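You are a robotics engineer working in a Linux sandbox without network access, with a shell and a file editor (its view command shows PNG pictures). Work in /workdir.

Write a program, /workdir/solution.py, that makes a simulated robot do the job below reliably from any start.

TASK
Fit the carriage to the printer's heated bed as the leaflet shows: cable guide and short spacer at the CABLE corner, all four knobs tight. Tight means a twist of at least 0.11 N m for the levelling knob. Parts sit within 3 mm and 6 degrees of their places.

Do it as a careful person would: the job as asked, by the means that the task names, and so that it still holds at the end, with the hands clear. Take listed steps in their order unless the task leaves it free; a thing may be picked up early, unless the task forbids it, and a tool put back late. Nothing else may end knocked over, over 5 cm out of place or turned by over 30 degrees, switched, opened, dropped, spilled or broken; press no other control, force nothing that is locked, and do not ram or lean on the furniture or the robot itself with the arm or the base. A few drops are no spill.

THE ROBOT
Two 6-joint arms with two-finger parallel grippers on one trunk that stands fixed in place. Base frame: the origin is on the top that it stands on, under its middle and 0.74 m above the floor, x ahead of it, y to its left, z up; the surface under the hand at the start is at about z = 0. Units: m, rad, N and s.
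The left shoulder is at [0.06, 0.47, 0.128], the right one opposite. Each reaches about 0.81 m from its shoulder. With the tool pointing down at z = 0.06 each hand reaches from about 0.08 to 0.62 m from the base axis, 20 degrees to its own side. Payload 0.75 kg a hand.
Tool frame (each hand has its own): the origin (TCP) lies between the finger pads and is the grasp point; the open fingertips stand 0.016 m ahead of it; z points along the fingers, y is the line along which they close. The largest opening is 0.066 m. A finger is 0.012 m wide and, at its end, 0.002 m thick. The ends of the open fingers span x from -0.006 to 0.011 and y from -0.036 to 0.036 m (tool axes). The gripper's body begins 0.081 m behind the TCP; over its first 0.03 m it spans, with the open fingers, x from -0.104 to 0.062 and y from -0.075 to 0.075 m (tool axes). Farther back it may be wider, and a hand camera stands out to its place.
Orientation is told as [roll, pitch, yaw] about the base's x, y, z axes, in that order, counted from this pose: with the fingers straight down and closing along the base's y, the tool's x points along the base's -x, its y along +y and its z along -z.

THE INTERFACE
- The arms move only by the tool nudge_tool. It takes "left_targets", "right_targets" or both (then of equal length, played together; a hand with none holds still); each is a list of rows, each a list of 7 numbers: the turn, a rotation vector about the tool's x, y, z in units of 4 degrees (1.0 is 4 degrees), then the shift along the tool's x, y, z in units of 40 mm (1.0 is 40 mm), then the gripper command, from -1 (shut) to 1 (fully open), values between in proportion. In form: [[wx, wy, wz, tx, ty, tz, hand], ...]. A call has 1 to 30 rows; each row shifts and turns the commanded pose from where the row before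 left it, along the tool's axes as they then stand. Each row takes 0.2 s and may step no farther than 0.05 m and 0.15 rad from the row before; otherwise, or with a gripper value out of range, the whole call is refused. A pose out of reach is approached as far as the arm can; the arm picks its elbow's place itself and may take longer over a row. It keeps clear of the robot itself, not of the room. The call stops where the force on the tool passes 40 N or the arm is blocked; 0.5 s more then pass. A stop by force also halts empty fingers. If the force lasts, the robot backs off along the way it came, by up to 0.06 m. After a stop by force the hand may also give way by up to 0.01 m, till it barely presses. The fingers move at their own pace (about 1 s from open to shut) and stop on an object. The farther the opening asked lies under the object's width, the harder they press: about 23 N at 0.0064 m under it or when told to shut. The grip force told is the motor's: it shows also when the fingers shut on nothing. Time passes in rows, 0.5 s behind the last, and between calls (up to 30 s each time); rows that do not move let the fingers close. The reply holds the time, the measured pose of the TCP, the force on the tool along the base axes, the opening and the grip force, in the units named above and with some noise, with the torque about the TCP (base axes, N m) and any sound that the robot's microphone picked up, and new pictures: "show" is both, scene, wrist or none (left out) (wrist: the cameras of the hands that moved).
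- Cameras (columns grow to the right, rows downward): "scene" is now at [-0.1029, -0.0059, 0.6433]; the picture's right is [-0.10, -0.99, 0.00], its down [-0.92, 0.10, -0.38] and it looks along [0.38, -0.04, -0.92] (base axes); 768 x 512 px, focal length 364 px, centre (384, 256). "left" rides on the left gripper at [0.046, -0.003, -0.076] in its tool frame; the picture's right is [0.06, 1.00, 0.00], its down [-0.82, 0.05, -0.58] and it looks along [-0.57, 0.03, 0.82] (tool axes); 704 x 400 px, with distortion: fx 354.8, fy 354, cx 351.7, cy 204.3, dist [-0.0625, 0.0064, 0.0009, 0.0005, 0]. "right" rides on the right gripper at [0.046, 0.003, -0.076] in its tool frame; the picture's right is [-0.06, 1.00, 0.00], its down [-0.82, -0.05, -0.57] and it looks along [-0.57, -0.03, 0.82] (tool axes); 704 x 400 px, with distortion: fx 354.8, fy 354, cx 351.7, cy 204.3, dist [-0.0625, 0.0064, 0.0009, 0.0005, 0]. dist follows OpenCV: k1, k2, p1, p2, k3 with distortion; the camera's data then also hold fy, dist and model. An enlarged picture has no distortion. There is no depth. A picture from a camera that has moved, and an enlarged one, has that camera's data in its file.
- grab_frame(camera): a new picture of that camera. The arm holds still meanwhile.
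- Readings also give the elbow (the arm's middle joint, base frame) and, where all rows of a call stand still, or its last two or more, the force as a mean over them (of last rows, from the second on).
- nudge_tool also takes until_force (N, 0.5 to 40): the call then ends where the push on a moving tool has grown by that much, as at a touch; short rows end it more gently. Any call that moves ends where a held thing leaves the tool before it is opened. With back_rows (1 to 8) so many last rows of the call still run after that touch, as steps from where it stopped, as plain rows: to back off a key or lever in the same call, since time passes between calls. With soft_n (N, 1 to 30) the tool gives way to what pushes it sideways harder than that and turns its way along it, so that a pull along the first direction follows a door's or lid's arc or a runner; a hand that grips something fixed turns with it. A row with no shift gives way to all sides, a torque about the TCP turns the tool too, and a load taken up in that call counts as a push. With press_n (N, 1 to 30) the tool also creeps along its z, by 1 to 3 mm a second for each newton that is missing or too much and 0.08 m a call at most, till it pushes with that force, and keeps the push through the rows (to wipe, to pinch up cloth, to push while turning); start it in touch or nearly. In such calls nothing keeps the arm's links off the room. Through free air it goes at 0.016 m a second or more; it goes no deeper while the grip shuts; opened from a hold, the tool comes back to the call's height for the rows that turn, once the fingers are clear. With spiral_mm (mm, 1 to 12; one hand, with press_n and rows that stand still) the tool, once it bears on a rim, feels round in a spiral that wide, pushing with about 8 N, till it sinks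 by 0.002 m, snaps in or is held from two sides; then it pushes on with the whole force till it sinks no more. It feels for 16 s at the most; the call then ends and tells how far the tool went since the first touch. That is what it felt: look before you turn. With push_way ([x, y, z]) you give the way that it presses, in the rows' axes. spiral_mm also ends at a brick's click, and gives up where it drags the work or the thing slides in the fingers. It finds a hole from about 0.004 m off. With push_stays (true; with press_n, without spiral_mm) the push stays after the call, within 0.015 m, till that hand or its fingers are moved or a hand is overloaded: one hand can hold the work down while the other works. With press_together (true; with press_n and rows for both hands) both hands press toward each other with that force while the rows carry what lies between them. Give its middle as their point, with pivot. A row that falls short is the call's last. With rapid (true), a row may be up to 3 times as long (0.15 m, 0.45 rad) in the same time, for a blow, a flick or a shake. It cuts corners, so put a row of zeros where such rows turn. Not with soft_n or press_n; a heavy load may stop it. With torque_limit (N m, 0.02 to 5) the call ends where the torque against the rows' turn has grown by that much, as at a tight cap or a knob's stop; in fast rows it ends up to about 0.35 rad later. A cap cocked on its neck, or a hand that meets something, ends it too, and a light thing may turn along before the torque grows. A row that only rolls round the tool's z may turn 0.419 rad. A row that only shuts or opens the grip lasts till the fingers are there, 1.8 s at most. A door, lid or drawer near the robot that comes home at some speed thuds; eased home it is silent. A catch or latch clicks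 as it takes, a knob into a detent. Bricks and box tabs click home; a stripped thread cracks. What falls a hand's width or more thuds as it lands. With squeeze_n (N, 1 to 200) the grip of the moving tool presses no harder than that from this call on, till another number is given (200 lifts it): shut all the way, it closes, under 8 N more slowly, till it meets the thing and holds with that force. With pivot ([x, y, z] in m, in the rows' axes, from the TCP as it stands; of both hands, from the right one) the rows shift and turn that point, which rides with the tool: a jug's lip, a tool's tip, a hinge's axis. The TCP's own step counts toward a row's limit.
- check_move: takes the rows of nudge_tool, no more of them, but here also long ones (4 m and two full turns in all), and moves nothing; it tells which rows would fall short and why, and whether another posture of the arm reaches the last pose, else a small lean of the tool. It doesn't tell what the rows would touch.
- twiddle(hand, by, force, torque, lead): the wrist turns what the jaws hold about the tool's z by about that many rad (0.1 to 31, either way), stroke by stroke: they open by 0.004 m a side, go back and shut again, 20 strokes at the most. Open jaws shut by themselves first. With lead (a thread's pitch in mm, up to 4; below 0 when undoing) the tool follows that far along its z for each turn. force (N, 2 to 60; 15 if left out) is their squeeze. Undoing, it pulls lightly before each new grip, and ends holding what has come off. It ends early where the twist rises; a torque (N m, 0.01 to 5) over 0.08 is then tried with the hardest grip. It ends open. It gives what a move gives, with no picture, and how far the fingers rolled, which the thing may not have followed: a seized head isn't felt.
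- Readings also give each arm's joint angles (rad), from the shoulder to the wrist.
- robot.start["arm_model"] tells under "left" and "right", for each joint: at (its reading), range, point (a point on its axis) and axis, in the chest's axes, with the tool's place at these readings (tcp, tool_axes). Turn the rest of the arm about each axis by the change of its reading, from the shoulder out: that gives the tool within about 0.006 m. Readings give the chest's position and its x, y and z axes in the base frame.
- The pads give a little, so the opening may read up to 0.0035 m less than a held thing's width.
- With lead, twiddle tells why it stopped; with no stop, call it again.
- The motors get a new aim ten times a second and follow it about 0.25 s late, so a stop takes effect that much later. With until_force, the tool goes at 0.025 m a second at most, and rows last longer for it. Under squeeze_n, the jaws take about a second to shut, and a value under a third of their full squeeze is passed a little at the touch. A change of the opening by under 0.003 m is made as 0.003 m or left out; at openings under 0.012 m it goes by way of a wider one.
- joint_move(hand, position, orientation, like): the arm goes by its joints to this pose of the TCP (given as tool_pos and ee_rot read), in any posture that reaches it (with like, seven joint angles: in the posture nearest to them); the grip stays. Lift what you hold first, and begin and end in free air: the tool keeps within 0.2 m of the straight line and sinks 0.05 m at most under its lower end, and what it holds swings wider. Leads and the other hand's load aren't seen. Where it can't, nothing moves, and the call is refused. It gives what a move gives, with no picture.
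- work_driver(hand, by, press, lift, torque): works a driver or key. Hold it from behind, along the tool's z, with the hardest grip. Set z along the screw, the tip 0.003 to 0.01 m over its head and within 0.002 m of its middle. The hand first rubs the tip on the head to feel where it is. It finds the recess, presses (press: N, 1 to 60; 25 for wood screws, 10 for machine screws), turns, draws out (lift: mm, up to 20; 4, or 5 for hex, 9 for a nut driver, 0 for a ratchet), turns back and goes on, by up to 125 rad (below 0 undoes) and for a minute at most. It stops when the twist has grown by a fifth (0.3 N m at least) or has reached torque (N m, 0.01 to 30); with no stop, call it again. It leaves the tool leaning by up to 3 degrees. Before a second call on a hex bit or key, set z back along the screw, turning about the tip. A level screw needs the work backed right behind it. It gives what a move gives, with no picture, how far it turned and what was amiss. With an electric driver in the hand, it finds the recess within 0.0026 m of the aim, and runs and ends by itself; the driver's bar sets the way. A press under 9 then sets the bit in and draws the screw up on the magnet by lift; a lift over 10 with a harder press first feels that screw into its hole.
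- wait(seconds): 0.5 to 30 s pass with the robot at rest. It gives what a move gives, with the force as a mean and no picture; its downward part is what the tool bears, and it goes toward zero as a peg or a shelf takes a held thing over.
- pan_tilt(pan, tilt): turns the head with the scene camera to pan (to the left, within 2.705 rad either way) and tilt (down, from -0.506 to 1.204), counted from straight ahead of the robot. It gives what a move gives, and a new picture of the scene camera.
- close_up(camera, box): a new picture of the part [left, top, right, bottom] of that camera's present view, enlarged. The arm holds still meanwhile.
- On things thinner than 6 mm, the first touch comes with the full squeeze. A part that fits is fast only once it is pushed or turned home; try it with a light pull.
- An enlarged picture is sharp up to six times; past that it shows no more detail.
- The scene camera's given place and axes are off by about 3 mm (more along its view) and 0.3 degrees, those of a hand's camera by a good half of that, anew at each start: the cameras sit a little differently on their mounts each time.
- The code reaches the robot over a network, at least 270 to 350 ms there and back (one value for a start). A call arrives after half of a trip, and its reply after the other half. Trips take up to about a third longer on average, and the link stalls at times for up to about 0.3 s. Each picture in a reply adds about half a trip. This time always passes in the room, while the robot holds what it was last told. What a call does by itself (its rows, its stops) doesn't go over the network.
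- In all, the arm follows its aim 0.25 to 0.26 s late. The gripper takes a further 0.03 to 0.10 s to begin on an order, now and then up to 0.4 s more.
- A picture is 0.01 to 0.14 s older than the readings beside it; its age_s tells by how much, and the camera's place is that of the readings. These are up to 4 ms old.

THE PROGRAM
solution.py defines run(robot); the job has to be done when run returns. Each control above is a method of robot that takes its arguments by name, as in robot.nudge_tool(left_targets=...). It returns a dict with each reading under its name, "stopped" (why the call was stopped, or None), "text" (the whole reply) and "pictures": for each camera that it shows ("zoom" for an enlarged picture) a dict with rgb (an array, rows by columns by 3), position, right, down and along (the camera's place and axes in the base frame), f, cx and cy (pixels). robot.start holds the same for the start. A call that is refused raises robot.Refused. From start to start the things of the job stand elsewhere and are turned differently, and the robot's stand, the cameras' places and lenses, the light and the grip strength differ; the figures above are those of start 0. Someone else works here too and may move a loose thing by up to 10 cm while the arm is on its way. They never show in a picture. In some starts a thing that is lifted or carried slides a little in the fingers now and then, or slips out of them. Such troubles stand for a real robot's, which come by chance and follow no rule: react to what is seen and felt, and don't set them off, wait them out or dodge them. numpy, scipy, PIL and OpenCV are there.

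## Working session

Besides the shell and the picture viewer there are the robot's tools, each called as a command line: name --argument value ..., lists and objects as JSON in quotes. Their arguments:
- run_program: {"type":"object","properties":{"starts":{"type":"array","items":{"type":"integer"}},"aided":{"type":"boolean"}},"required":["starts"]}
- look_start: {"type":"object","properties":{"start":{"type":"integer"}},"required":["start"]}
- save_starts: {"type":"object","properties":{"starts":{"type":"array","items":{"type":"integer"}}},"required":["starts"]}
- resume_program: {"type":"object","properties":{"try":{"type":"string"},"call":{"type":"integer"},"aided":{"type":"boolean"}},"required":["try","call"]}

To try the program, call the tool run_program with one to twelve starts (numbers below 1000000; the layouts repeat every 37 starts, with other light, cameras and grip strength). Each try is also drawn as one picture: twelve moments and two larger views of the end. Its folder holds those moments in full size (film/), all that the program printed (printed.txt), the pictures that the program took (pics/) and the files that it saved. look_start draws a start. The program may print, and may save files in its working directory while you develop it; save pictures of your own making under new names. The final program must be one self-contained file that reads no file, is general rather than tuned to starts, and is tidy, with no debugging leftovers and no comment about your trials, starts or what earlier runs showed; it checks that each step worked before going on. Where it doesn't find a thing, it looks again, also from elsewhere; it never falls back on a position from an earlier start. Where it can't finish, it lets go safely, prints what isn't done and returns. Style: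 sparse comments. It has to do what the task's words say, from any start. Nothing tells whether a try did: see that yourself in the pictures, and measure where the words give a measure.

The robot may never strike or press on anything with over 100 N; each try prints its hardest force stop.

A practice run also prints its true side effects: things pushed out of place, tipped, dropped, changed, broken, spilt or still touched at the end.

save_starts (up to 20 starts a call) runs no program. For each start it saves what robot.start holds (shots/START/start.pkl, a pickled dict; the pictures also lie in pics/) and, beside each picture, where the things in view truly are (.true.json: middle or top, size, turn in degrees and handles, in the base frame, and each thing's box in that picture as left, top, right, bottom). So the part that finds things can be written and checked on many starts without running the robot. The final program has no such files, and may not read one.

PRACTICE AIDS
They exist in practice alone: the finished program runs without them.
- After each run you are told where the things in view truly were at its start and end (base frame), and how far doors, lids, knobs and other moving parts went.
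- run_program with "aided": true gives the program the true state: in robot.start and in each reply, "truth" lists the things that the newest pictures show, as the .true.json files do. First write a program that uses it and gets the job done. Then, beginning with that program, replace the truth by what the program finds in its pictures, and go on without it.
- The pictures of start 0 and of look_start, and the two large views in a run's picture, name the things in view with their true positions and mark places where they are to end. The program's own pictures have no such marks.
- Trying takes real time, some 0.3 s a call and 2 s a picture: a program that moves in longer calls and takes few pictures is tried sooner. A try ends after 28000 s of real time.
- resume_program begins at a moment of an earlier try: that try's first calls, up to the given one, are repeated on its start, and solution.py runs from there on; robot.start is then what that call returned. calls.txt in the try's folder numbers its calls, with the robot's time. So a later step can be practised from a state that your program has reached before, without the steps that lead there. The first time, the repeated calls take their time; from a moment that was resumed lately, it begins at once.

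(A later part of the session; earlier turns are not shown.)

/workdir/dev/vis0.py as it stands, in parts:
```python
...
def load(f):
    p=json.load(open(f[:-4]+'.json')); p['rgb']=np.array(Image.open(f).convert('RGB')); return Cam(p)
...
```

View /tmp/m1.png

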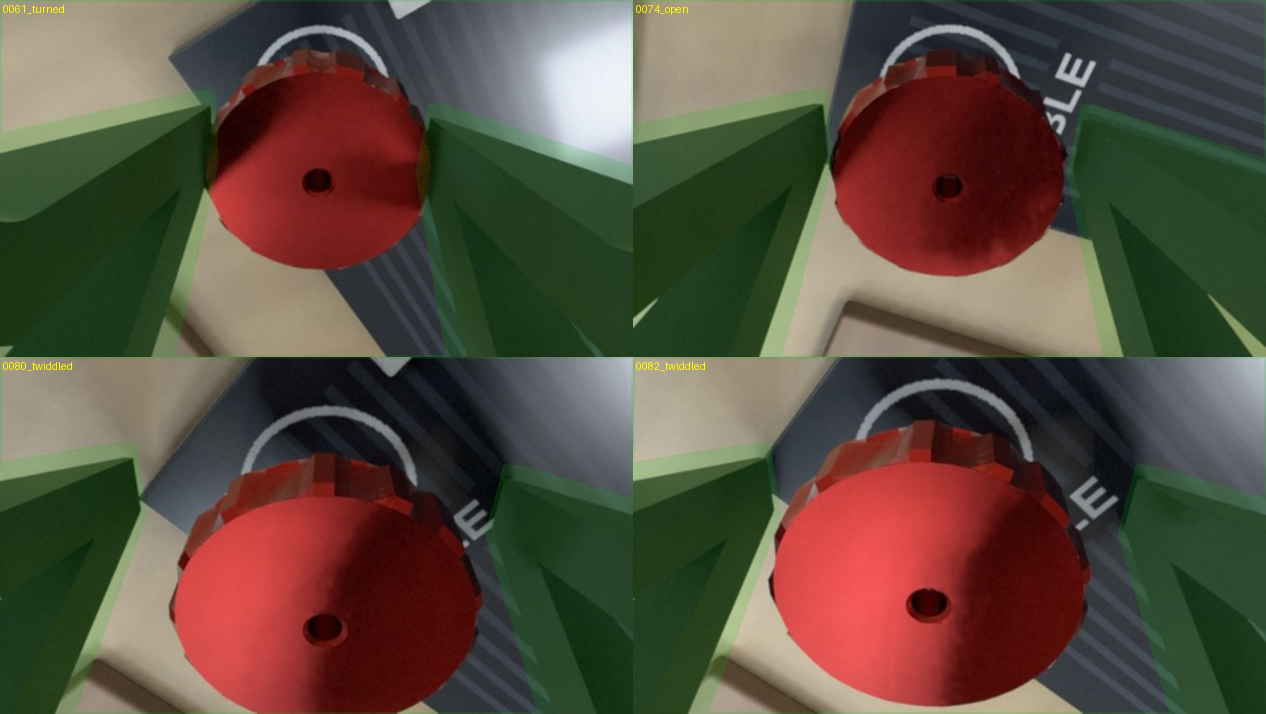

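```bash
cd /workdir && head -50 runs/011_start1/log.txt | cut -c1-330; cat runs/011_start1/printed.txt | tail -5 | cut -c1-300
```

```text
[6 8] bed [ 0.3   0.03  0.    0.    0.   -1.49] [0.96 0.99 0.8 ]
[7 8] mount 0.91 [ 0.04 -0.   -0.07]
[8 8] mount 0.92 [ 0.05  0.   -0.08]
[9 8] cable guide at [0.37 0.38 0.01] 0.84
[9 8] cable guide at [0.37 0.11 0.01] 0.51
[9 8] short spacer at [0.28 0.37 0.02] 0.93
[9 8] short spacer at [0.47 0.72 0.02] 0.64
[9 8] long spacer at [0.26 0.28 0.02] 1.01
[9 8] long spacer at [0.28 0.32 0.02] 1.00
[9 8] long spacer at [0.28 0.21 0.02] 1.02
[9 8] knob at [0.06 0.32 0.02] 1.07
[9 8] knob at [0.11 0.23 0.02] 1.05
[9 8] knob at [0.21 0.33 0.02] 1.07
[9 8] knob at [0.34 0.29 0.02] 1.06
[11 16] cal right [0.93 0.99 0.75] bias [ 1.83  0.62  0.07 -5.42 -0.12  3.99] bed [2.64 0.71 2.17] res [ 0.12 -0.13 -0.01 -0.18 -0.08 -0.06]
[13 21] cal right [0.93 0.92 0.2 ] bias [ 1.69  0.8  -0.39 -5.11  0.39  3.99] bed [ 2.57 -0.74 -2.  ] res [-0.58 -1.78 -0.57 -1.45  0.98 -0.34 -1.54  0.96  0.76  1.29  1.2   0.29]
[16 30] cal right [0.95 0.99 0.  ] bias [ 1.57  0.88 -0.47 -5.23  0.42  3.57] bed [3.64 0.22 3.1 ] res [-1.18 -1.6  -0.43 -0.95  1.21 -0.41 -1.57  0.79  0.99  1.24  1.72  0.21 -0.09 -0.84 -0.41 -0.46  0.95  0.15]
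[19 40] cal left [0.94 0.99 0.59] bias [ 0.59 -0.21  0.47 -0.02 -1.3  -0.58] bed [2.13 1.47 0.1 ] res [-0.16  0.03 -0.07  0.02  0.18 -0.01]
[21 45] cal left [0.95 0.99 0.8 ] bias [ 0.59 -0.13  0.39 -0.   -1.3  -0.61] bed [2.47 1.57 0.25] res [-0.14  0.03  0.24  0.11  0.24  0.14 -0.   -0.03 -0.3   0.05 -0.08 -0.15]
[24 54] cal left [0.95 0.91 0.  ] bias [ 0.51 -0.01  0.21  0.07 -1.23 -0.77] bed [2.88 1.77 0.04] res [-0.24  0.37  0.25  0.42  0.3   0.35 -0.36 -0.05 -0.19  0.01  0.25  0.07 -0.65 -0.27 -0.1  -0.23  0.6  -0.43]
[25 56] ckpt prepared call 25
[25 56]  knob by left cost 0.00 direct True
[27 62]    spot knob 1.01 [338.54 284.61   9.51] tilt 0.6 moved [-1.65 -2.91  0.5 ]
[27 62]         level [338.75 284.43   9.15]
[30 68]    settle 0 miss [ 0.85 -0.87 -0.25] spin [ 0.17 -0.22 -0.07] dq [-3.69 -2.85  2.88  5.62  1.6  -5.76] trim [0. 0. 0. 0. 0. 0.] sg [ 1.  1.  1.  1. -1.  1.]
[31 70]    settle 1 miss [-0.65 -0.77  1.03] spin [0.1  0.18 0.11] dq [-2.73  0.22  3.91 -0.48 -7.71 -4.35] trim [-1.66 -1.28  1.29  2.53  0.72 -2.59] sg [ 1.  1.  1.  1. -1.  1.]
[32 70]    spot knob 0.82 [338.7  284.5    8.98] tilt 0.3 moved [-0.07  0.05 -0.17]
[32 70]         level [338.66 284.45   8.96]
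[32 70]    pick miss [-0.31  0.69 17.46]
[33 73]    slide [ -0.05  -0.   -17.46] extra 0.0 went [ -0.42  -0.34 -17.89] F [ 1.7 -0.4  6. ]
[34 75]    gripped 0.0389 short -0.4 held [-0.44  0.   15.26] tilt 0.1
[36 77]    sight held 0.80 moved [-0.22  0.14  0.61] [-0.58 -0.01 -0.  ] width 0.0389
[38 83]    sight bed [0.91 0.97 0.15] moved [ 0.3  -0.6   0.29] [ 0.07  0.14 -0.13]
[39 83]    sight held 0.77 moved [-0.02 -0.01 -0.02] [-0.01  0.07 -0.  ] width 0.0389
[39 83]    line up 0 miss [-1.91  0.24 10.62] [-0.54  0.18  0.05]
[40 87]    settle 0 miss [-1.11  1.29 -5.34] spin [0.41 0.47 0.1 ] dq [ 0.71 -8.43 -4.64 -1.59  2.34 -0.47] trim [-2.89 -1.18  3.06  2.31 -2.75 -4.55] sg [ 1.  1.  1.  1. -1.  1.]
[41 90]    settle 1 miss [ 0.73 -0.63  1.89] spin [-0.15  0.06 -0.42] dq [ 1.39 -0.1   6.84 -2.56 -5.47  9.58] trim [-2.32 -7.93 -0.66  1.04 -0.88 -4.92] sg [ 1.  1.  1.  1. -1.  1.]
[42 93]    settle 2 miss [-1.78  0.44  1.09] spin [0.   0.06 0.15] dq [-1.83  5.69 -5.84 -0.83 -0.58 -4.23] trim [-1.69 -7.97  2.42 -0.12 -3.34 -0.61] sg [ 1.  1.  1.  1. -1.  1.]
[43 95]    settle 3 miss [ 0.64 -0.49  0.59] spin [-0.04  0.02  0.04] dq [ 0.63 -1.74  5.05 -0.71 -3.01  0.22] trim [-2.52 -5.41 -0.21 -0.49 -3.6  -2.51] sg [ 1.  1.  1.  1. -1.  1.]
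[44 98]    settle 4 miss [0.58 0.36 1.2 ] spin [-0.2  -0.05 -0.02] dq [ 2.15  3.4  -1.51 -1.74  1.4   3.05] trim [-2.23 -6.19  2.07 -0.81 -4.95 -2.42] sg [ 1.  1.  1.  1. -1.  1.]
[45 98]    sight bed [0.87 0.98 0.  ] moved [-0.01  0.22  0.04] [0.02 0.   0.08]
[46 98]    sight held 0.82 moved [-0.02  0.   -0.01] [-0.   -0.05  0.  ] width 0.0389
[46 98]    line up 1 miss [-1.3   0.88  1.35] [-0.16 -0.38 -0.17]
[47 102]    settle 0 miss [-0.4  -1.12  0.56] spin [-0.04  0.11  0.19] dq [-1.29 -1.86  5.14 -2.02 -4.07 -3.94] trim [-1.27 -4.67  1.38 -1.59 -4.33 -1.05] sg [ 1.  1.  1.  1. -1.  1.]
[48 105]    settle 1 miss [-0.29  0.19 -0.14] spin [-0.03  0.11  0.02] dq [ 0.61  0.38 -1.15 -1.86 -0.02  0.9 ] trim [-1.85 -5.5   3.7  -2.5  -6.16 -2.82] sg [ 1.  1.  1.  1. -1.  1.]
[49 105]    sight bed [0.86 0.98 0.  ] moved [-0.1  -0.02 -0.04] [-0.    0.    0.02]
[50 105]    sight held 0.79 moved [-0.02 -0.    0.02] [-0.02 -0.06  0.  ] width 0.0389
[50 105]    line up 2 miss [-1.14  0.36 -0.25] [-0.29 -0.2  -0.05]
[51 109]    settle 0 miss [ 0.64  0.62 -0.23] spin [0.03 0.09 0.06] dq [ 2.2  -1.16  1.16 -0.82 -1.42  1.48] trim [-1.57 -5.33  3.18 -3.34 -6.17 -2.42] sg [ 1.  1.  1.  1. -1.  1.]
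[52 112]    settle 1 miss [-0.14  0.9  -1.04] spin [ 0.26 -0.01  0.  ] dq [-0.44 -1.1  -1.83  3.34 -0.45 -1.53] trim [-0.58 -5.86  3.7  -3.71 -6.8  -1.75] sg [ 1.  1.  1.  1. -1.  1.]
[271]     ~~~~~~~~^^^^^^^^^^ |   File "solution.py", line 1316, in knob_exp |     raise SystemError('stop') | SystemError: stop
[271] real 430
```

```bash
cd /workdir && grep -v "settle\|slide" runs/008_start0/log.txt | cut -c1-220 | sed -n '10,140p'
```

```text
[9 7] long spacer at [0.24 0.31 0.02] 1.00
[9 7] knob at [0.12 0.27 0.02] 1.03
[9 7] knob at [0.17 0.17 0.02] 1.06
[9 7] knob at [0.17 0.34 0.02] 1.06
[9 7] knob at [0.31 0.21 0.02] 1.06
[9 7]    detour 0.019 -> 0.039
[11 16] cal right [0.92 0.99 0.68] bias [ 1.53  0.91 -0.27 -7.78  1.92 -3.14] bed [ 4.38 -0.57 -0.29] res [ 0.27 -0.04  0.07 -0.13 -0.29  0.05]
[13 20] cal right [0.93 0.94 0.75] bias [ 1.45  0.78 -0.12 -7.72  1.64 -3.29] bed [ 5.01 -0.65  0.46] res [-0.53 -0.37 -0.13 -0.38 -1.36  0.   -0.06  0.9   0.16 -0.99  0.23  0.04]
[16 29] cal right [0.94 0.99 0.64] bias [ 1.61  0.96 -0.4  -7.59  1.83 -2.93] bed [ 3.62 -1.46 -4.  ] res [-0.26 -0.16 -0.1  -0.84 -1.25 -0.1  -0.52  1.02  0.29 -1.4  -0.29 -0.12 -0.63  0.29 -0.17 -0.49 -1.07  0.27]
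[16 29]    detour 0.006 -> 0.039
[20 44] cal left [0.94 0.99 0.73] bias [-0.96 -0.4   0.04  4.22 -0.72  1.97] bed [ 1.59 -0.24 -0.58] res [-0.09 -0.05 -0.   -0.09  0.1   0.03]
[22 48] cal left [0.89 0.99 0.78] bias [-0.88 -0.32 -0.07  4.16 -0.67  2.14] bed [ 1.53 -0.21 -0.5 ] res [-0.41 -0.51  0.09 -0.34  0.22 -0.25 -0.38  0.43 -0.06  0.21  0.18  0.28]
[25 58] cal left [0.94 0.93 0.56] bias [-1.1  -0.08 -0.44  4.25 -0.49  1.74] bed [ 2.51  0.6  -2.7 ] res [-0.48  0.14 -0.09  0.02  0.34 -0.04 -1.19  0.46  0.06  0.01  0.59  0.45 -1.41 -0.3   0.06 -0.5   0.69 -0.38]
[26 60] ckpt prepared call 26
[26 60]  cable guide by left cost 2.80 direct True
[28 64]    spot cable guide 1.03 [334.05 377.14   7.05] tilt 15.9 moved [1.73 1.66 2.53]
[34 76]    spot cable guide 0.87 [333.89 377.11   6.67] tilt 15.8 moved [-0.19 -0.04 -0.41]
[34 76]    pick miss [ 0.47  0.1  18.34]
[36 80]    gripped 0.0175 short 0.3 held [ 4.1   0.   15.12] tilt 0.3
[38 82]    sight held 0.83 moved [-0.07  0.17  0.06] [-1.07 -0.1   0.08] width 0.0175
[41 91]    sight bed [0.92 0.91 0.5 ] moved [-0.35  0.53  0.7 ] [ 0.   -0.04 -0.1 ]
[42 91]    sight held 0.85 moved [ 0.13 -0.01 -0.1 ] [ 0.08  0.2  -0.26] width 0.0175
[42 91]    line up 0 miss [-1.68 -1.12  7.17] [-0.4   0.63  0.51]
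[46 101]    sight bed [0.92 0.9  0.44] moved [-0.01 -0.2  -0.21] [ 0.01 -0.09  0.08]
[47 101]    sight held 0.81 moved [-0.02  0.01  0.02] [0.1  0.04 0.04] width 0.0175
[47 101]    line up 1 miss [-0.19  0.77 -0.83] [-0.33  0.14 -0.22]
[48 104]   entry short 0.5 at [-0.09 -0.15 26.51 -5.15  3.04 -1.61]
[49 107]   seated short 0.6 at [ 0.57 -0.41  0.62 -6.32  1.44  2.85]
[53 113]    sight bed [0.93 0.92 0.5 ] moved [-0.16 -0.13 -0.62] [ 0.01  0.02 -0.  ]
[54 113] placed cable guide 0.82 off [ 1.53 -0.12  0.66] [ 0.26 -0.3  -0.04] eye [ 0.   -0.02  0.15]
[55 116] ckpt cable guide call 55
[55 116]  short spacer by left cost 0.00 direct True
[57 120]    spot short spacer 0.97 [229.71 364.65  12.25] tilt 2.4 moved [-2.05 -3.52  3.24]
[57 120]         level [229.24 364.89  12.17]
[61 126]    spot short spacer 0.82 [229.64 364.18  11.68] tilt 1.9 moved [ 0.18 -0.64 -0.49]
[61 126]         level [229.53 364.17  10.96]
[61 126]    pick miss [-0.22  0.54 17.88]
[63 130]    gripped 0.0133 short 0.7 held [ 2.2   0.   16.34] tilt 0.2
[65 132]    sight held 0.79 moved [-0.98  0.15  2.81] [-0.4  0.8  0. ] width 0.0133
[67 137]    sight bed [0.9  0.94 0.35] moved [0.9  0.25 1.35] [ 0.25 -0.06  0.  ]
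[68 137]    sight held 0.75 moved [-0.22  0.03  0.47] [ 0.03  0.55 -0.  ] width 0.0133
[68 137]    line up 0 miss [0.54 3.43 5.2 ] [0.78 0.59 0.17]
[71 144]    sight bed [0.92 0.94 0.48] moved [-0.72 -0.07 -0.81] [-0.09  0.11 -0.  ]
[72 144]    sight held 0.79 moved [-0.2   0.08  0.39] [-0.28  0.13  0.01] width 0.0133
[72 144]    line up 1 miss [-0.23 -0.11 -1.22] [ 0.31 -0.04  0.08]
[74 148]   entry short -3.0 at [-0.08  0.04 18.99  3.97  0.51  0.15]
[75 150]   seated short 0.5 at [-0.14 -0.95  0.54  4.04 -1.11  3.36]
[79 156]    sight bed [0.92 0.94 0.52] moved [ 0.1  -0.29 -0.52] [ 0.15  0.02 -0.1 ]
[80 156] placed short spacer 0.79 off [ 0.66 -1.03  3.48] [1.28 0.43 0.17] eye [ 0.01 -0.05  0.14]
[81 159] ckpt short spacer call 81
[81 159]  long spacer by left cost 0.02 direct False
[83 164]    spot long spacer 1.02 [223.45 181.15  12.68] tilt 2.2 moved [-3.28 -4.26  5.68]
[83 164]         level [223.43 181.05  11.44]
[87 171]    spot long spacer 0.93 [223.74 181.42  10.91] tilt 1.4 moved [ 0.16  0.55 -0.53]
[87 171]         level [223.67 181.47  10.31]
[87 171]    pick miss [ 0.19  0.45 21.75]
[89 175]    gripped 0.0135 short -0.0 held [ 3.38  0.   14.89] tilt 0.0
[91 178]    sight held 0.65 moved [-1.21  0.13  2.92] [-0.45  0.45  0.  ] width 0.0133
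[91 178]   relay 0.43 [0.04 0.   0.  ]
[93 182]    sight held 0.76 moved [-0.05  0.09  0.33] [-0.32  0.39 -0.  ] width 0.0133
[100 196]  long spacer by right cost 0.29 direct True
[101 203]    detour 0.013 -> 0.040
[103 208]    spot long spacer 1.05 [214.85 -31.31   7.79] tilt 2.3 moved [-1.32  1.02  4.18]
[103 208]         level [214.81 -31.62   7.12]
[109 220]    spot long spacer 0.88 [214.86 -31.08   6.91] tilt 2.0 moved [-0.02  0.24 -0.22]
[109 220]         level [214.86 -31.23   5.98]
[109 220]    pick miss [-0.97 -0.6  18.99]
[111 225]    gripped 0.0137 short 0.2 held [ 2.18  0.   15.47] tilt 0.3
[113 227]    sight held 0.78 moved [-1.37 -0.2   3.26] [ 0.09 -0.31  0.  ] width 0.0137
[115 232]    sight bed [0.94 0.95 0.  ] moved [ 0.87 -1.09  0.75] [-0.04  0.07 -0.07]
[116 232]    sight held 0.77 moved [-0.17 -0.03  0.32] [-0.01  0.09  0.  ] width 0.0137
[116 232]    line up 0 miss [-0.31 -0.47  7.01] [-0.53  0.64 -0.22]
[119 239]    sight bed [0.89 0.95 0.  ] moved [ 0.01 -0.27 -0.85] [-0.03  0.05  0.05]
[120 239]    sight held 0.79 moved [-0.01  0.01  0.02] [-0.02  0.    0.  ] width 0.0137
[120 239]    line up 1 miss [-0.3  -0.07  0.21] [ 0.19  0.18 -0.2 ]
[122 243]   entry short -0.1 at [-0.31  1.09 25.87  1.12  1.65  0.12]
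[123 246]   seated short -0.4 at [ 0.56  1.28 -0.44  1.93  0.39 -1.55]
[127 252]    sight bed [0.94 0.96 0.  ] moved [ 0.06 -0.02  0.15] [-0.06 -0.07 -0.1 ]
[128 252] placed long spacer 0.88 off [0.34 0.57 2.41] [-1.15  0.89 -0.4 ] eye [0.03 0.04 0.15]
[129 255] ckpt long spacer call 129
[129 255]  long spacer by left cost 0.01 direct True
[129 255]    detour 0.006 -> 0.039
[133 268]    spot long spacer 1.03 [246.46 211.79  12.14] tilt 2.1 moved [-3.27 -4.09  5.14]
[133 268]         level [246.47 211.69  10.94]
[137 274]    spot long spacer 0.93 [246.58 211.59  11.11] tilt 1.4 moved [-0.07  0.04  0.16]
[137 274]         level [246.54 211.61  10.41]
[137 274]    pick miss [ 0.62  0.34 21.53]
[139 279]    gripped 0.0135 short -0.4 held [ 2.85  0.   15.37] tilt 0.1
[141 281]    sight held 0.71 moved [-1.21  0.13  2.27] [ 0.27  0.51 -0.  ] width 0.0133
[143 286]    sight bed [0.89 0.91 0.  ] moved [ 1.78 -0.08  1.41] [-0.42  0.01  0.02]
[144 286]    sight held 0.79 moved [-0.45 -0.09  1.03] [ 0.47  0.55 -0.  ] width 0.0133
[144 286]    line up 0 miss [-3.75 -0.88  3.02] [0.31 1.29 0.28]
[148 296]    sight bed [0.9 0.9 0. ] moved [-0.1  -0.07 -0.27] [-0.06 -0.15 -0.06]
[149 296]    sight held 0.80 moved [-0.03 -0.03  0.21] [0.11 0.35 0.  ] width 0.0133
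[149 296]    line up 1 miss [ 0.22  0.22 -1.28] [0.26 0.6  0.22]
[151 300]   entry short -1.0 at [ 0.41 -0.69 25.03  3.63  9.09  3.59]
[152 303]   seated short 0.2 at [ 0.54 -0.45  0.21  3.11 10.44  5.12]
[156 309]    sight bed [0.92 0.91 0.  ] moved [ 0.2   0.28 -0.28] [0.09 0.17 0.01]
[157 309] placed long spacer 0.83 off [-1.13  0.34  3.1 ] [-0.61 -1.06 -0.26] eye [-0.04  0.03  0.14]
[158 312] ckpt long spacer call 158
[158 312]  long spacer by left cost 0.01 direct True
[160 317]    spot long spacer 1.02 [237.46 301.07  12.33] tilt 2.1 moved [-4.75 -6.    5.32]
[160 317]         level [237.55 300.95  11.01]
[165 327]    spot long spacer 0.93 [237.87 300.88  11.16] tilt 1.5 moved [0.15 0.1  0.15]
[165 327]         level [237.81 300.92  10.43]
[165 327]    pick miss [ 0.73 -0.43 20.76]
[167 331]    gripped 0.0133 short -0.0 held [ 3.66  0.   15.39] tilt 0.1
[169 333]    sight held 0.68 moved [-1.23  0.12  2.94] [-0.36 -0.09 -0.  ] width 0.0133
[171 337]    sight bed [0.89 0.94 0.  ] moved [ 0.2  -0.18  1.04] [ 0.13 -0.11  0.19]
[172 337]    sight held 0.72 moved [-0.1   0.13  0.23] [-0.35  0.15 -0.  ] width 0.0133
[172 337]    line up 0 miss [0.22 1.75 6.65] [ 0.59 -0.14  0.04]
[174 341]    sight bed [0.86 0.94 0.  ] moved [-0.61  0.13 -1.04] [-0.03  0.08  0.01]
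[175 341]    sight held 0.73 moved [-0.07  0.04  0.23] [-0.16  0.15 -0.  ] width 0.0133
[175 341]    line up 1 miss [-0.39 -0.28 -0.53] [ 0.31 -0.47  0.03]
[178 347]   entry short -4.4 at [-0.2  -1.39 21.61  1.39 -9.54 -1.95]
[180 351]   seated short -1.1 at [-0.51 -1.04 -1.11  6.9  -7.92  1.71]
[184 358]    sight bed [0.95 0.99 0.  ] moved [ 0.45 -0.97  0.04] [-0.08  0.14  0.19]
[185 358] placed long spacer 0.83 off [-0.96 -1.16  3.43] [ 0.96 -0.83  0.17] eye [-0.03 -0.04  0.15]
[186 360] ckpt long spacer call 186
[189 367] carriage [ 0.23 -0.27  0.01 -0.    0.    1.47] 0.96
[189 367]  carriage by right cost 1.11 direct True
[191 371]    spot carriage 0.97 [ 225.13 -277.96    7.86] tilt 0.4 moved [-2.52 -3.61  0.84]
[191 371]         level [ 225.06 -277.96    7.8 ]
[196 380]    spot carriage 0.65 [ 224.88 -277.87    6.83] tilt 1.0 moved [-0.02  0.08 -0.97]
[196 380]         level [ 225.04 -277.88    6.77]
[196 380]    pick miss [-0.08 -0.45 21.16]
[198 385]    gripped 0.0177 short 0.5 held [ 1.54  0.   16.14] tilt 0.1
[200 387]    sight held 0.60 moved [ 0.61 -0.19  0.65] [-0.1   0.61 -0.04] width 0.0177
[202 391]    sight bed [0.93 0.95 0.  ] moved [-0.22  0.   -0.39] [ 0.32 -0.34  0.35]
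[203 391]    sight held 0.63 moved [ 0.09 -0.01 -0.1 ] [-0.04  0.09 -0.  ] width 0.0177
[203 391]    line up 0 miss [-2.81  1.08  6.47] [ 0.85  0.49 -0.38]
```

View /workdir/start0/pics/000_scene.png

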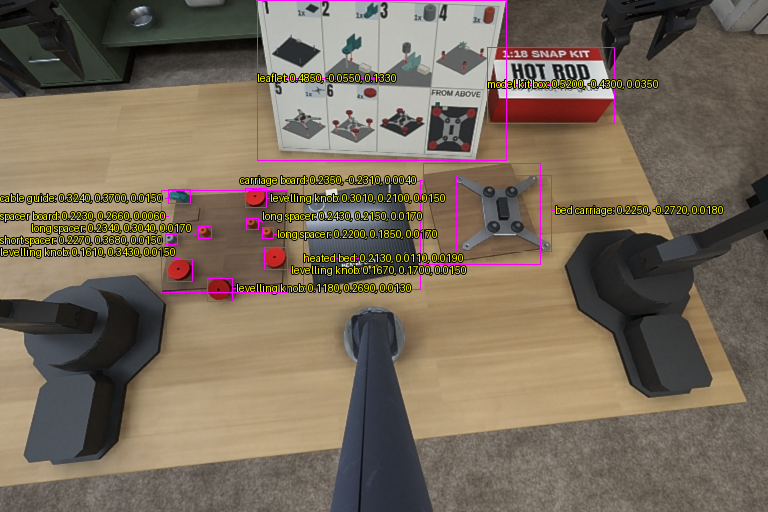

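```bash
cd /workdir && python3 - <<'E'
import json,glob
d=json.load(open('shots/1/pics/000_scene.true.json')) if glob.glob('shots/1/pics/000_scene.true.json') else None
print(glob.glob('shots/1/*'),glob.glob('shots/1/pics/*'))
print(json.dumps(d)[:2500])
E
grep -v "settle\|slide" runs/008_start0/log.txt | cut -c1-200 | sed -n '141,175p'
```

```text
['shots/1/start.pkl', 'shots/1/pics'] ['shots/1/pics/000_scene.png', 'shots/1/pics/000_left.json', 'shots/1/pics/000_left.png', 'shots/1/pics/000_scene.json', 'shots/1/pics/000_scene.true.json', 'shots/1/pics/000_right.true.json', 'shots/1/pics/000_right.png', 'shots/1/pics/000_left.true.json', 'shots/1/pics/000_right.json']
{"time_s": 0.0, "things": [{"name": "heated bed", "centre": [0.305, 0.029, 0.019], "size": [0.2, 0.2, 0.038], "yaw": -85.0, "tilt": 0, "foot_top_z": [0.0, 0.038], "box": [292, 157, 393, 247]}, {"name": "cable guide", "centre": [0.378, 0.375, 0.014], "size": [0.018, 0.049, 0.019], "yaw": 75.0, "tilt": 18, "foot_top_z": [-0.002, 0.031], "box": [176, 182, 195, 198]}, {"name": "short spacer", "centre": [0.277, 0.366, 0.015], "size": [0.016, 0.015, 0.014], "yaw": -90.0, "tilt": 0, "foot_top_z": [0.008, 0.022], "box": [182, 221, 192, 230]}, {"name": "long spacer", "centre": [0.277, 0.314, 0.017], "size": [0.016, 0.015, 0.018], "yaw": -90.0, "tilt": 0, "foot_top_z": [0.008, 0.026], "box": [205, 217, 217, 227]}, {"name": "long spacer", "centre": [0.259, 0.279, 0.017], "size": [0.016, 0.015, 0.018], "yaw": 6.0, "tilt": 0, "foot_top_z": [0.008, 0.026], "box": [221, 223, 232, 233]}, {"name": "long spacer", "centre": [0.277, 0.21, 0.017], "size": [0.016, 0.015, 0.018], "yaw": -90.0, "tilt": 0, "foot_top_z": [0.008, 0.026], "box": [254, 211, 264, 221]}, {"name": "bed carriage", "centre": [0.235, -0.251, 0.018], "size":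 [0.168, 0.168, 0.02], "yaw": -113.0, "tilt": 0, "foot_top_z": [0.008, 0.028], "box": [425, 171, 509, 250]}, {"name": "levelling knob", "centre": [0.064, 0.321, 0.007], "size": [0.04, 0.04, 0.014], "yaw": 134.0, "tilt": 0, "foot_top_z": [0.0, 0.014], "box": [191, 310, 214, 331]}, {"name": "levelling knob", "centre": [0.206, 0.326, 0.015], "size": [0.04, 0.04, 0.014], "yaw": 83.0, "tilt": 0, "foot_top_z": [0.008, 0.022], "box": [192, 243, 214, 262]}, {"name": "levelling knob", "centre": [0.114, 0.227, 0.007], "size": [0.04, 0.04, 0.014], "yaw": -72.0, "tilt": 0, "foot_top_z": [0.0, 0.014], "box": [242, 280, 263, 299]}, {"name": "levelling knob", "centre": [0.337, 0.286, 0.015], "size": [0.04, 0.04, 0.014], "yaw": 71.0, "tilt": 0, "foot_top_z": [0.008, 0.022], "box": [215, 189, 235, 206]}, {"name": "model kit box", "centre": [0.57, -0.43, 0.035], "size": [0.24, 0.15, 0.07], "yaw": -96.0, "tilt": 0, "foot_top_z": [0.0, 0.07], "box": [454, 50, 566, 117]}, {"name": "spacer board", "centre": [0.277, 0.291, 0.006], "size": [0.22, 0.2, 0.012], "yaw": -90.0, "tilt": 0, "foot_top_z": [0.0, 0.012], "box": [168, 180, 276, 273]}, {"name": "carriage board", "centre": [0.281, -0.229, 0.004], "size": [0.19, 0.2, 0.008], "yaw": -85.0, "tilt": 0, "foot_top_z": [0.0, 0.008], "box": [403, 152, 508, 241]}]}
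[209 406]    sight bed [0.92 0.96 0.  ] moved [-0.43  0.   -0.14] [0.05 0.17 0.02]
[210 406]    sight held 0.70 moved [ 0.01  0.04 -0.07] [-0.14  0.18  0.09] width 0.0175
[210 406]    line up 1 miss [ 0.21 -0.22  1.38] [ 0.21 -0.11 -0.04]
[213 412]   entry short 5.8 at [  2.94  -0.06  13.78   3.09 -16.15   2.83]
[215 414]    sight bed [0.87 0.96 0.  ] moved [ 0.26  0.01 -0.21] [ 0.06 -0.03 -0.03]
[216 414]    sight held 0.69 moved [ 0.14 -0.13 -0.41] [0.59 0.36 0.18] width 0.0175
[216 414]    line up 0 miss [0.46 0.92 0.25] [ 0.94  0.6  -0.18]
[219 421]    sight bed [0.93 0.96 0.  ] moved [-0.35  0.01 -0.2 ] [-0.11  0.07 -0.04]
[220 421]    sight held 0.69 moved [-0.01  0.   -0.  ] [0.01 0.03 0.01] width 0.0175
[220 421]    line up 1 miss [0.26 0.02 0.76] [ 0.25 -0.11 -0.17]
[222 425]   entry short -0.2 at [-0.81 -1.18  7.83 -1.23  1.8  -1.85]
[223 427]   seated short 0.1 at [-0.36 -0.88  0.14 -0.44  3.44 -0.6 ]
[227 432]    sight bed [0.91 0.96 0.  ] moved [0.58 1.19 0.31] [-0.02  0.07 -0.04]
[228 432] placed carriage 0.70 off [ 0.05  0.21 -0.78] [ 0.02  0.09 -0.02] eye [-0.   -0.05  0.12]
[229 435] ckpt carriage call 229
[229 435]    detour -0.005 -> 0.039
[233 446] cable guide at [ 0.23 -0.03  0.01] 0.46
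[233 446] knob at [0.12 0.27 0.02] 1.02
[233 446] knob at [0.17 0.17 0.02] 1.06
[233 446] knob at [0.17 0.34 0.02] 1.07
[233 446] knob at [0.31 0.21 0.02] 1.06
[233 446]  knob by left cost 0.13 direct True
[236 455]    spot knob 1.03 [124.16 265.53   7.75] tilt 30.8 moved [ 1.56 -2.01 -2.24]
[241 464]    spot knob 0.81 [124.59 265.01   7.44] tilt 30.6 moved [ 0.46 -0.45 -0.3 ]
[241 464]    pick miss [-0.93  0.17 17.15]
[243 469]    gripped 0.0378 short 0.3 held [ 0.68  0.   15.97] tilt 0.2
[245 471]    sight held 0.80 moved [-0.25  0.01 -0.11] [ 0.56 -0.05  0.  ] width 0.0378
[247 476]    sight bed [0.88 0.17 0.  ] moved [-0.42 -1.07  0.44] [ 0.14 -0.22  0.06]
[247 476]    sight bed [0.87 0.17 0.  ] moved [-0.44 -1.06  0.54] [ 0.14 -0.19  0.07]
[247 476] Traceback (most recent call last):
  File "solution.py", line 1289, in run
    job.fit(kind, place)
    ~~~~~~~^^^^^^^^^^^^^
  File "solution.py", line 1167, in fit
    return self.check(arm, kind, self.insert(arm, place))
```

```bash
cd /workdir && grep -h "TEXT\|STOPPED" runs/*/log.txt | cut -c1-400 | sort | uniq -c | head; tail -12 runs/009_start1/log.txt | cut -c1-300; tail -8 runs/009_start1/moves.txt | cut -c1-260; tail -12 runs/010_start1/log.txt | cut -c1-400
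```

```text
  File "solution.py", line 1323, in run
    job.fit(kind, place)
    ~~~~~~~^^^^^^^^^^^^^
  File "solution.py", line 1173, in fit
    self.pick(arm, kind, T, held, doubt)
    ~~~~~~~~~^^^^^^^^^^^^^^^^^^^^^^^^^^^
  File "solution.py", line 1074, in pick
    raise Trouble(f"the fingers don't get round the {kind.name}")
<run_path>.Trouble: the fingers don't get round the knob

[35 77] ~~~^^^^^^^^^^^^^^^^^^^^^^^^^^^ |   File "solution.py", line 1074, in pick |     raise Trouble(f"the fingers don't get round the {kind.name}") | <run_path>.Trouble: the fingers don't get round the knob
[35 77] real 102
26 61.0 left p [ 57.41 334.69  77.4 ] q [ 1.58 -0.67  2.66 -0.    1.17  0.47] lead [-5.32 13.02 -0.82  3.12 -6.47 -5.3 ] F [-0.5, 1.7, 7.4] M [0.37, -0.03, -0.02] w 0.0659 
28 63.2 left p [ 67.92 321.87  50.42] q [ 1.5  -0.54  2.69  0.    1.    0.44] lead [-3.9   8.15 -0.15 -3.01 -5.07  2.51] F [-1.9, 0.4, 7.9] M [0.33, 0.05, 0.04] w 0.0659 
29 64.5 left p [ 67.71 322.07  49.82] q [ 1.51 -0.53  2.69  0.    1.    0.45] lead [-7.44  6.53 -1.59 -1.03 -2.86 -7.1 ] F [0.6, -0.7, 7.0] M [0.38, 0.05, 0.02] w 0.0581 
30 67.3 left p [ 68.42 320.34  37.29] q [ 1.5  -0.49  2.71  0.    0.93  0.44] lead [-0.31 -0.33  0.57  1.88  4.5   1.68] F [-0.2, 1.3, 7.2] M [0.43, -0.05, -0.05] w 0.0581 
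31 70.1 left p [ 68.5  321.13  38.27] q [ 1.51 -0.49  2.71 -0.    0.94  0.45] lead [-5.18  1.97  4.66  5.38 -3.72 -5.38] F [-0.1, 0.3, 6.9] M [0.37, -0.06, -0.06] w 0.0581 
32 73.0 left p [ 69.13 321.72  38.48] q [ 1.5  -0.5   2.72 -0.    0.94  0.44] lead [-2.41 10.02  3.8   5.37 -5.63  0.27] F [-1.7, 0.5, 8.3] M [0.38, -0.05, 0.0] w 0.0581 
34 76.0 left p [ 69.13 322.22  37.97] q [ 1.5  -0.5   2.72 -0.    0.94  0.44] lead [  -3.52   77.01   38.26    6.49 -109.76   -1.47] F [-0.3, 1.2, 6.6] M [0.36, -0.06, -0.01] w 0.0581 
35 77.0 left p [ 69.13 322.33  37.68] q [ 1.5  -0.5   2.72 -0.    0.94  0.44] lead [  -3.5    93.19   44.51    6.49 -132.19   -1.43] F [-2.5, 1.4, 5.6] M [0.31, -0.09, 0.0] w 0.0581 tail: cannot open 'runs/010_start1/log.txt' for reading: No such file or directory
```

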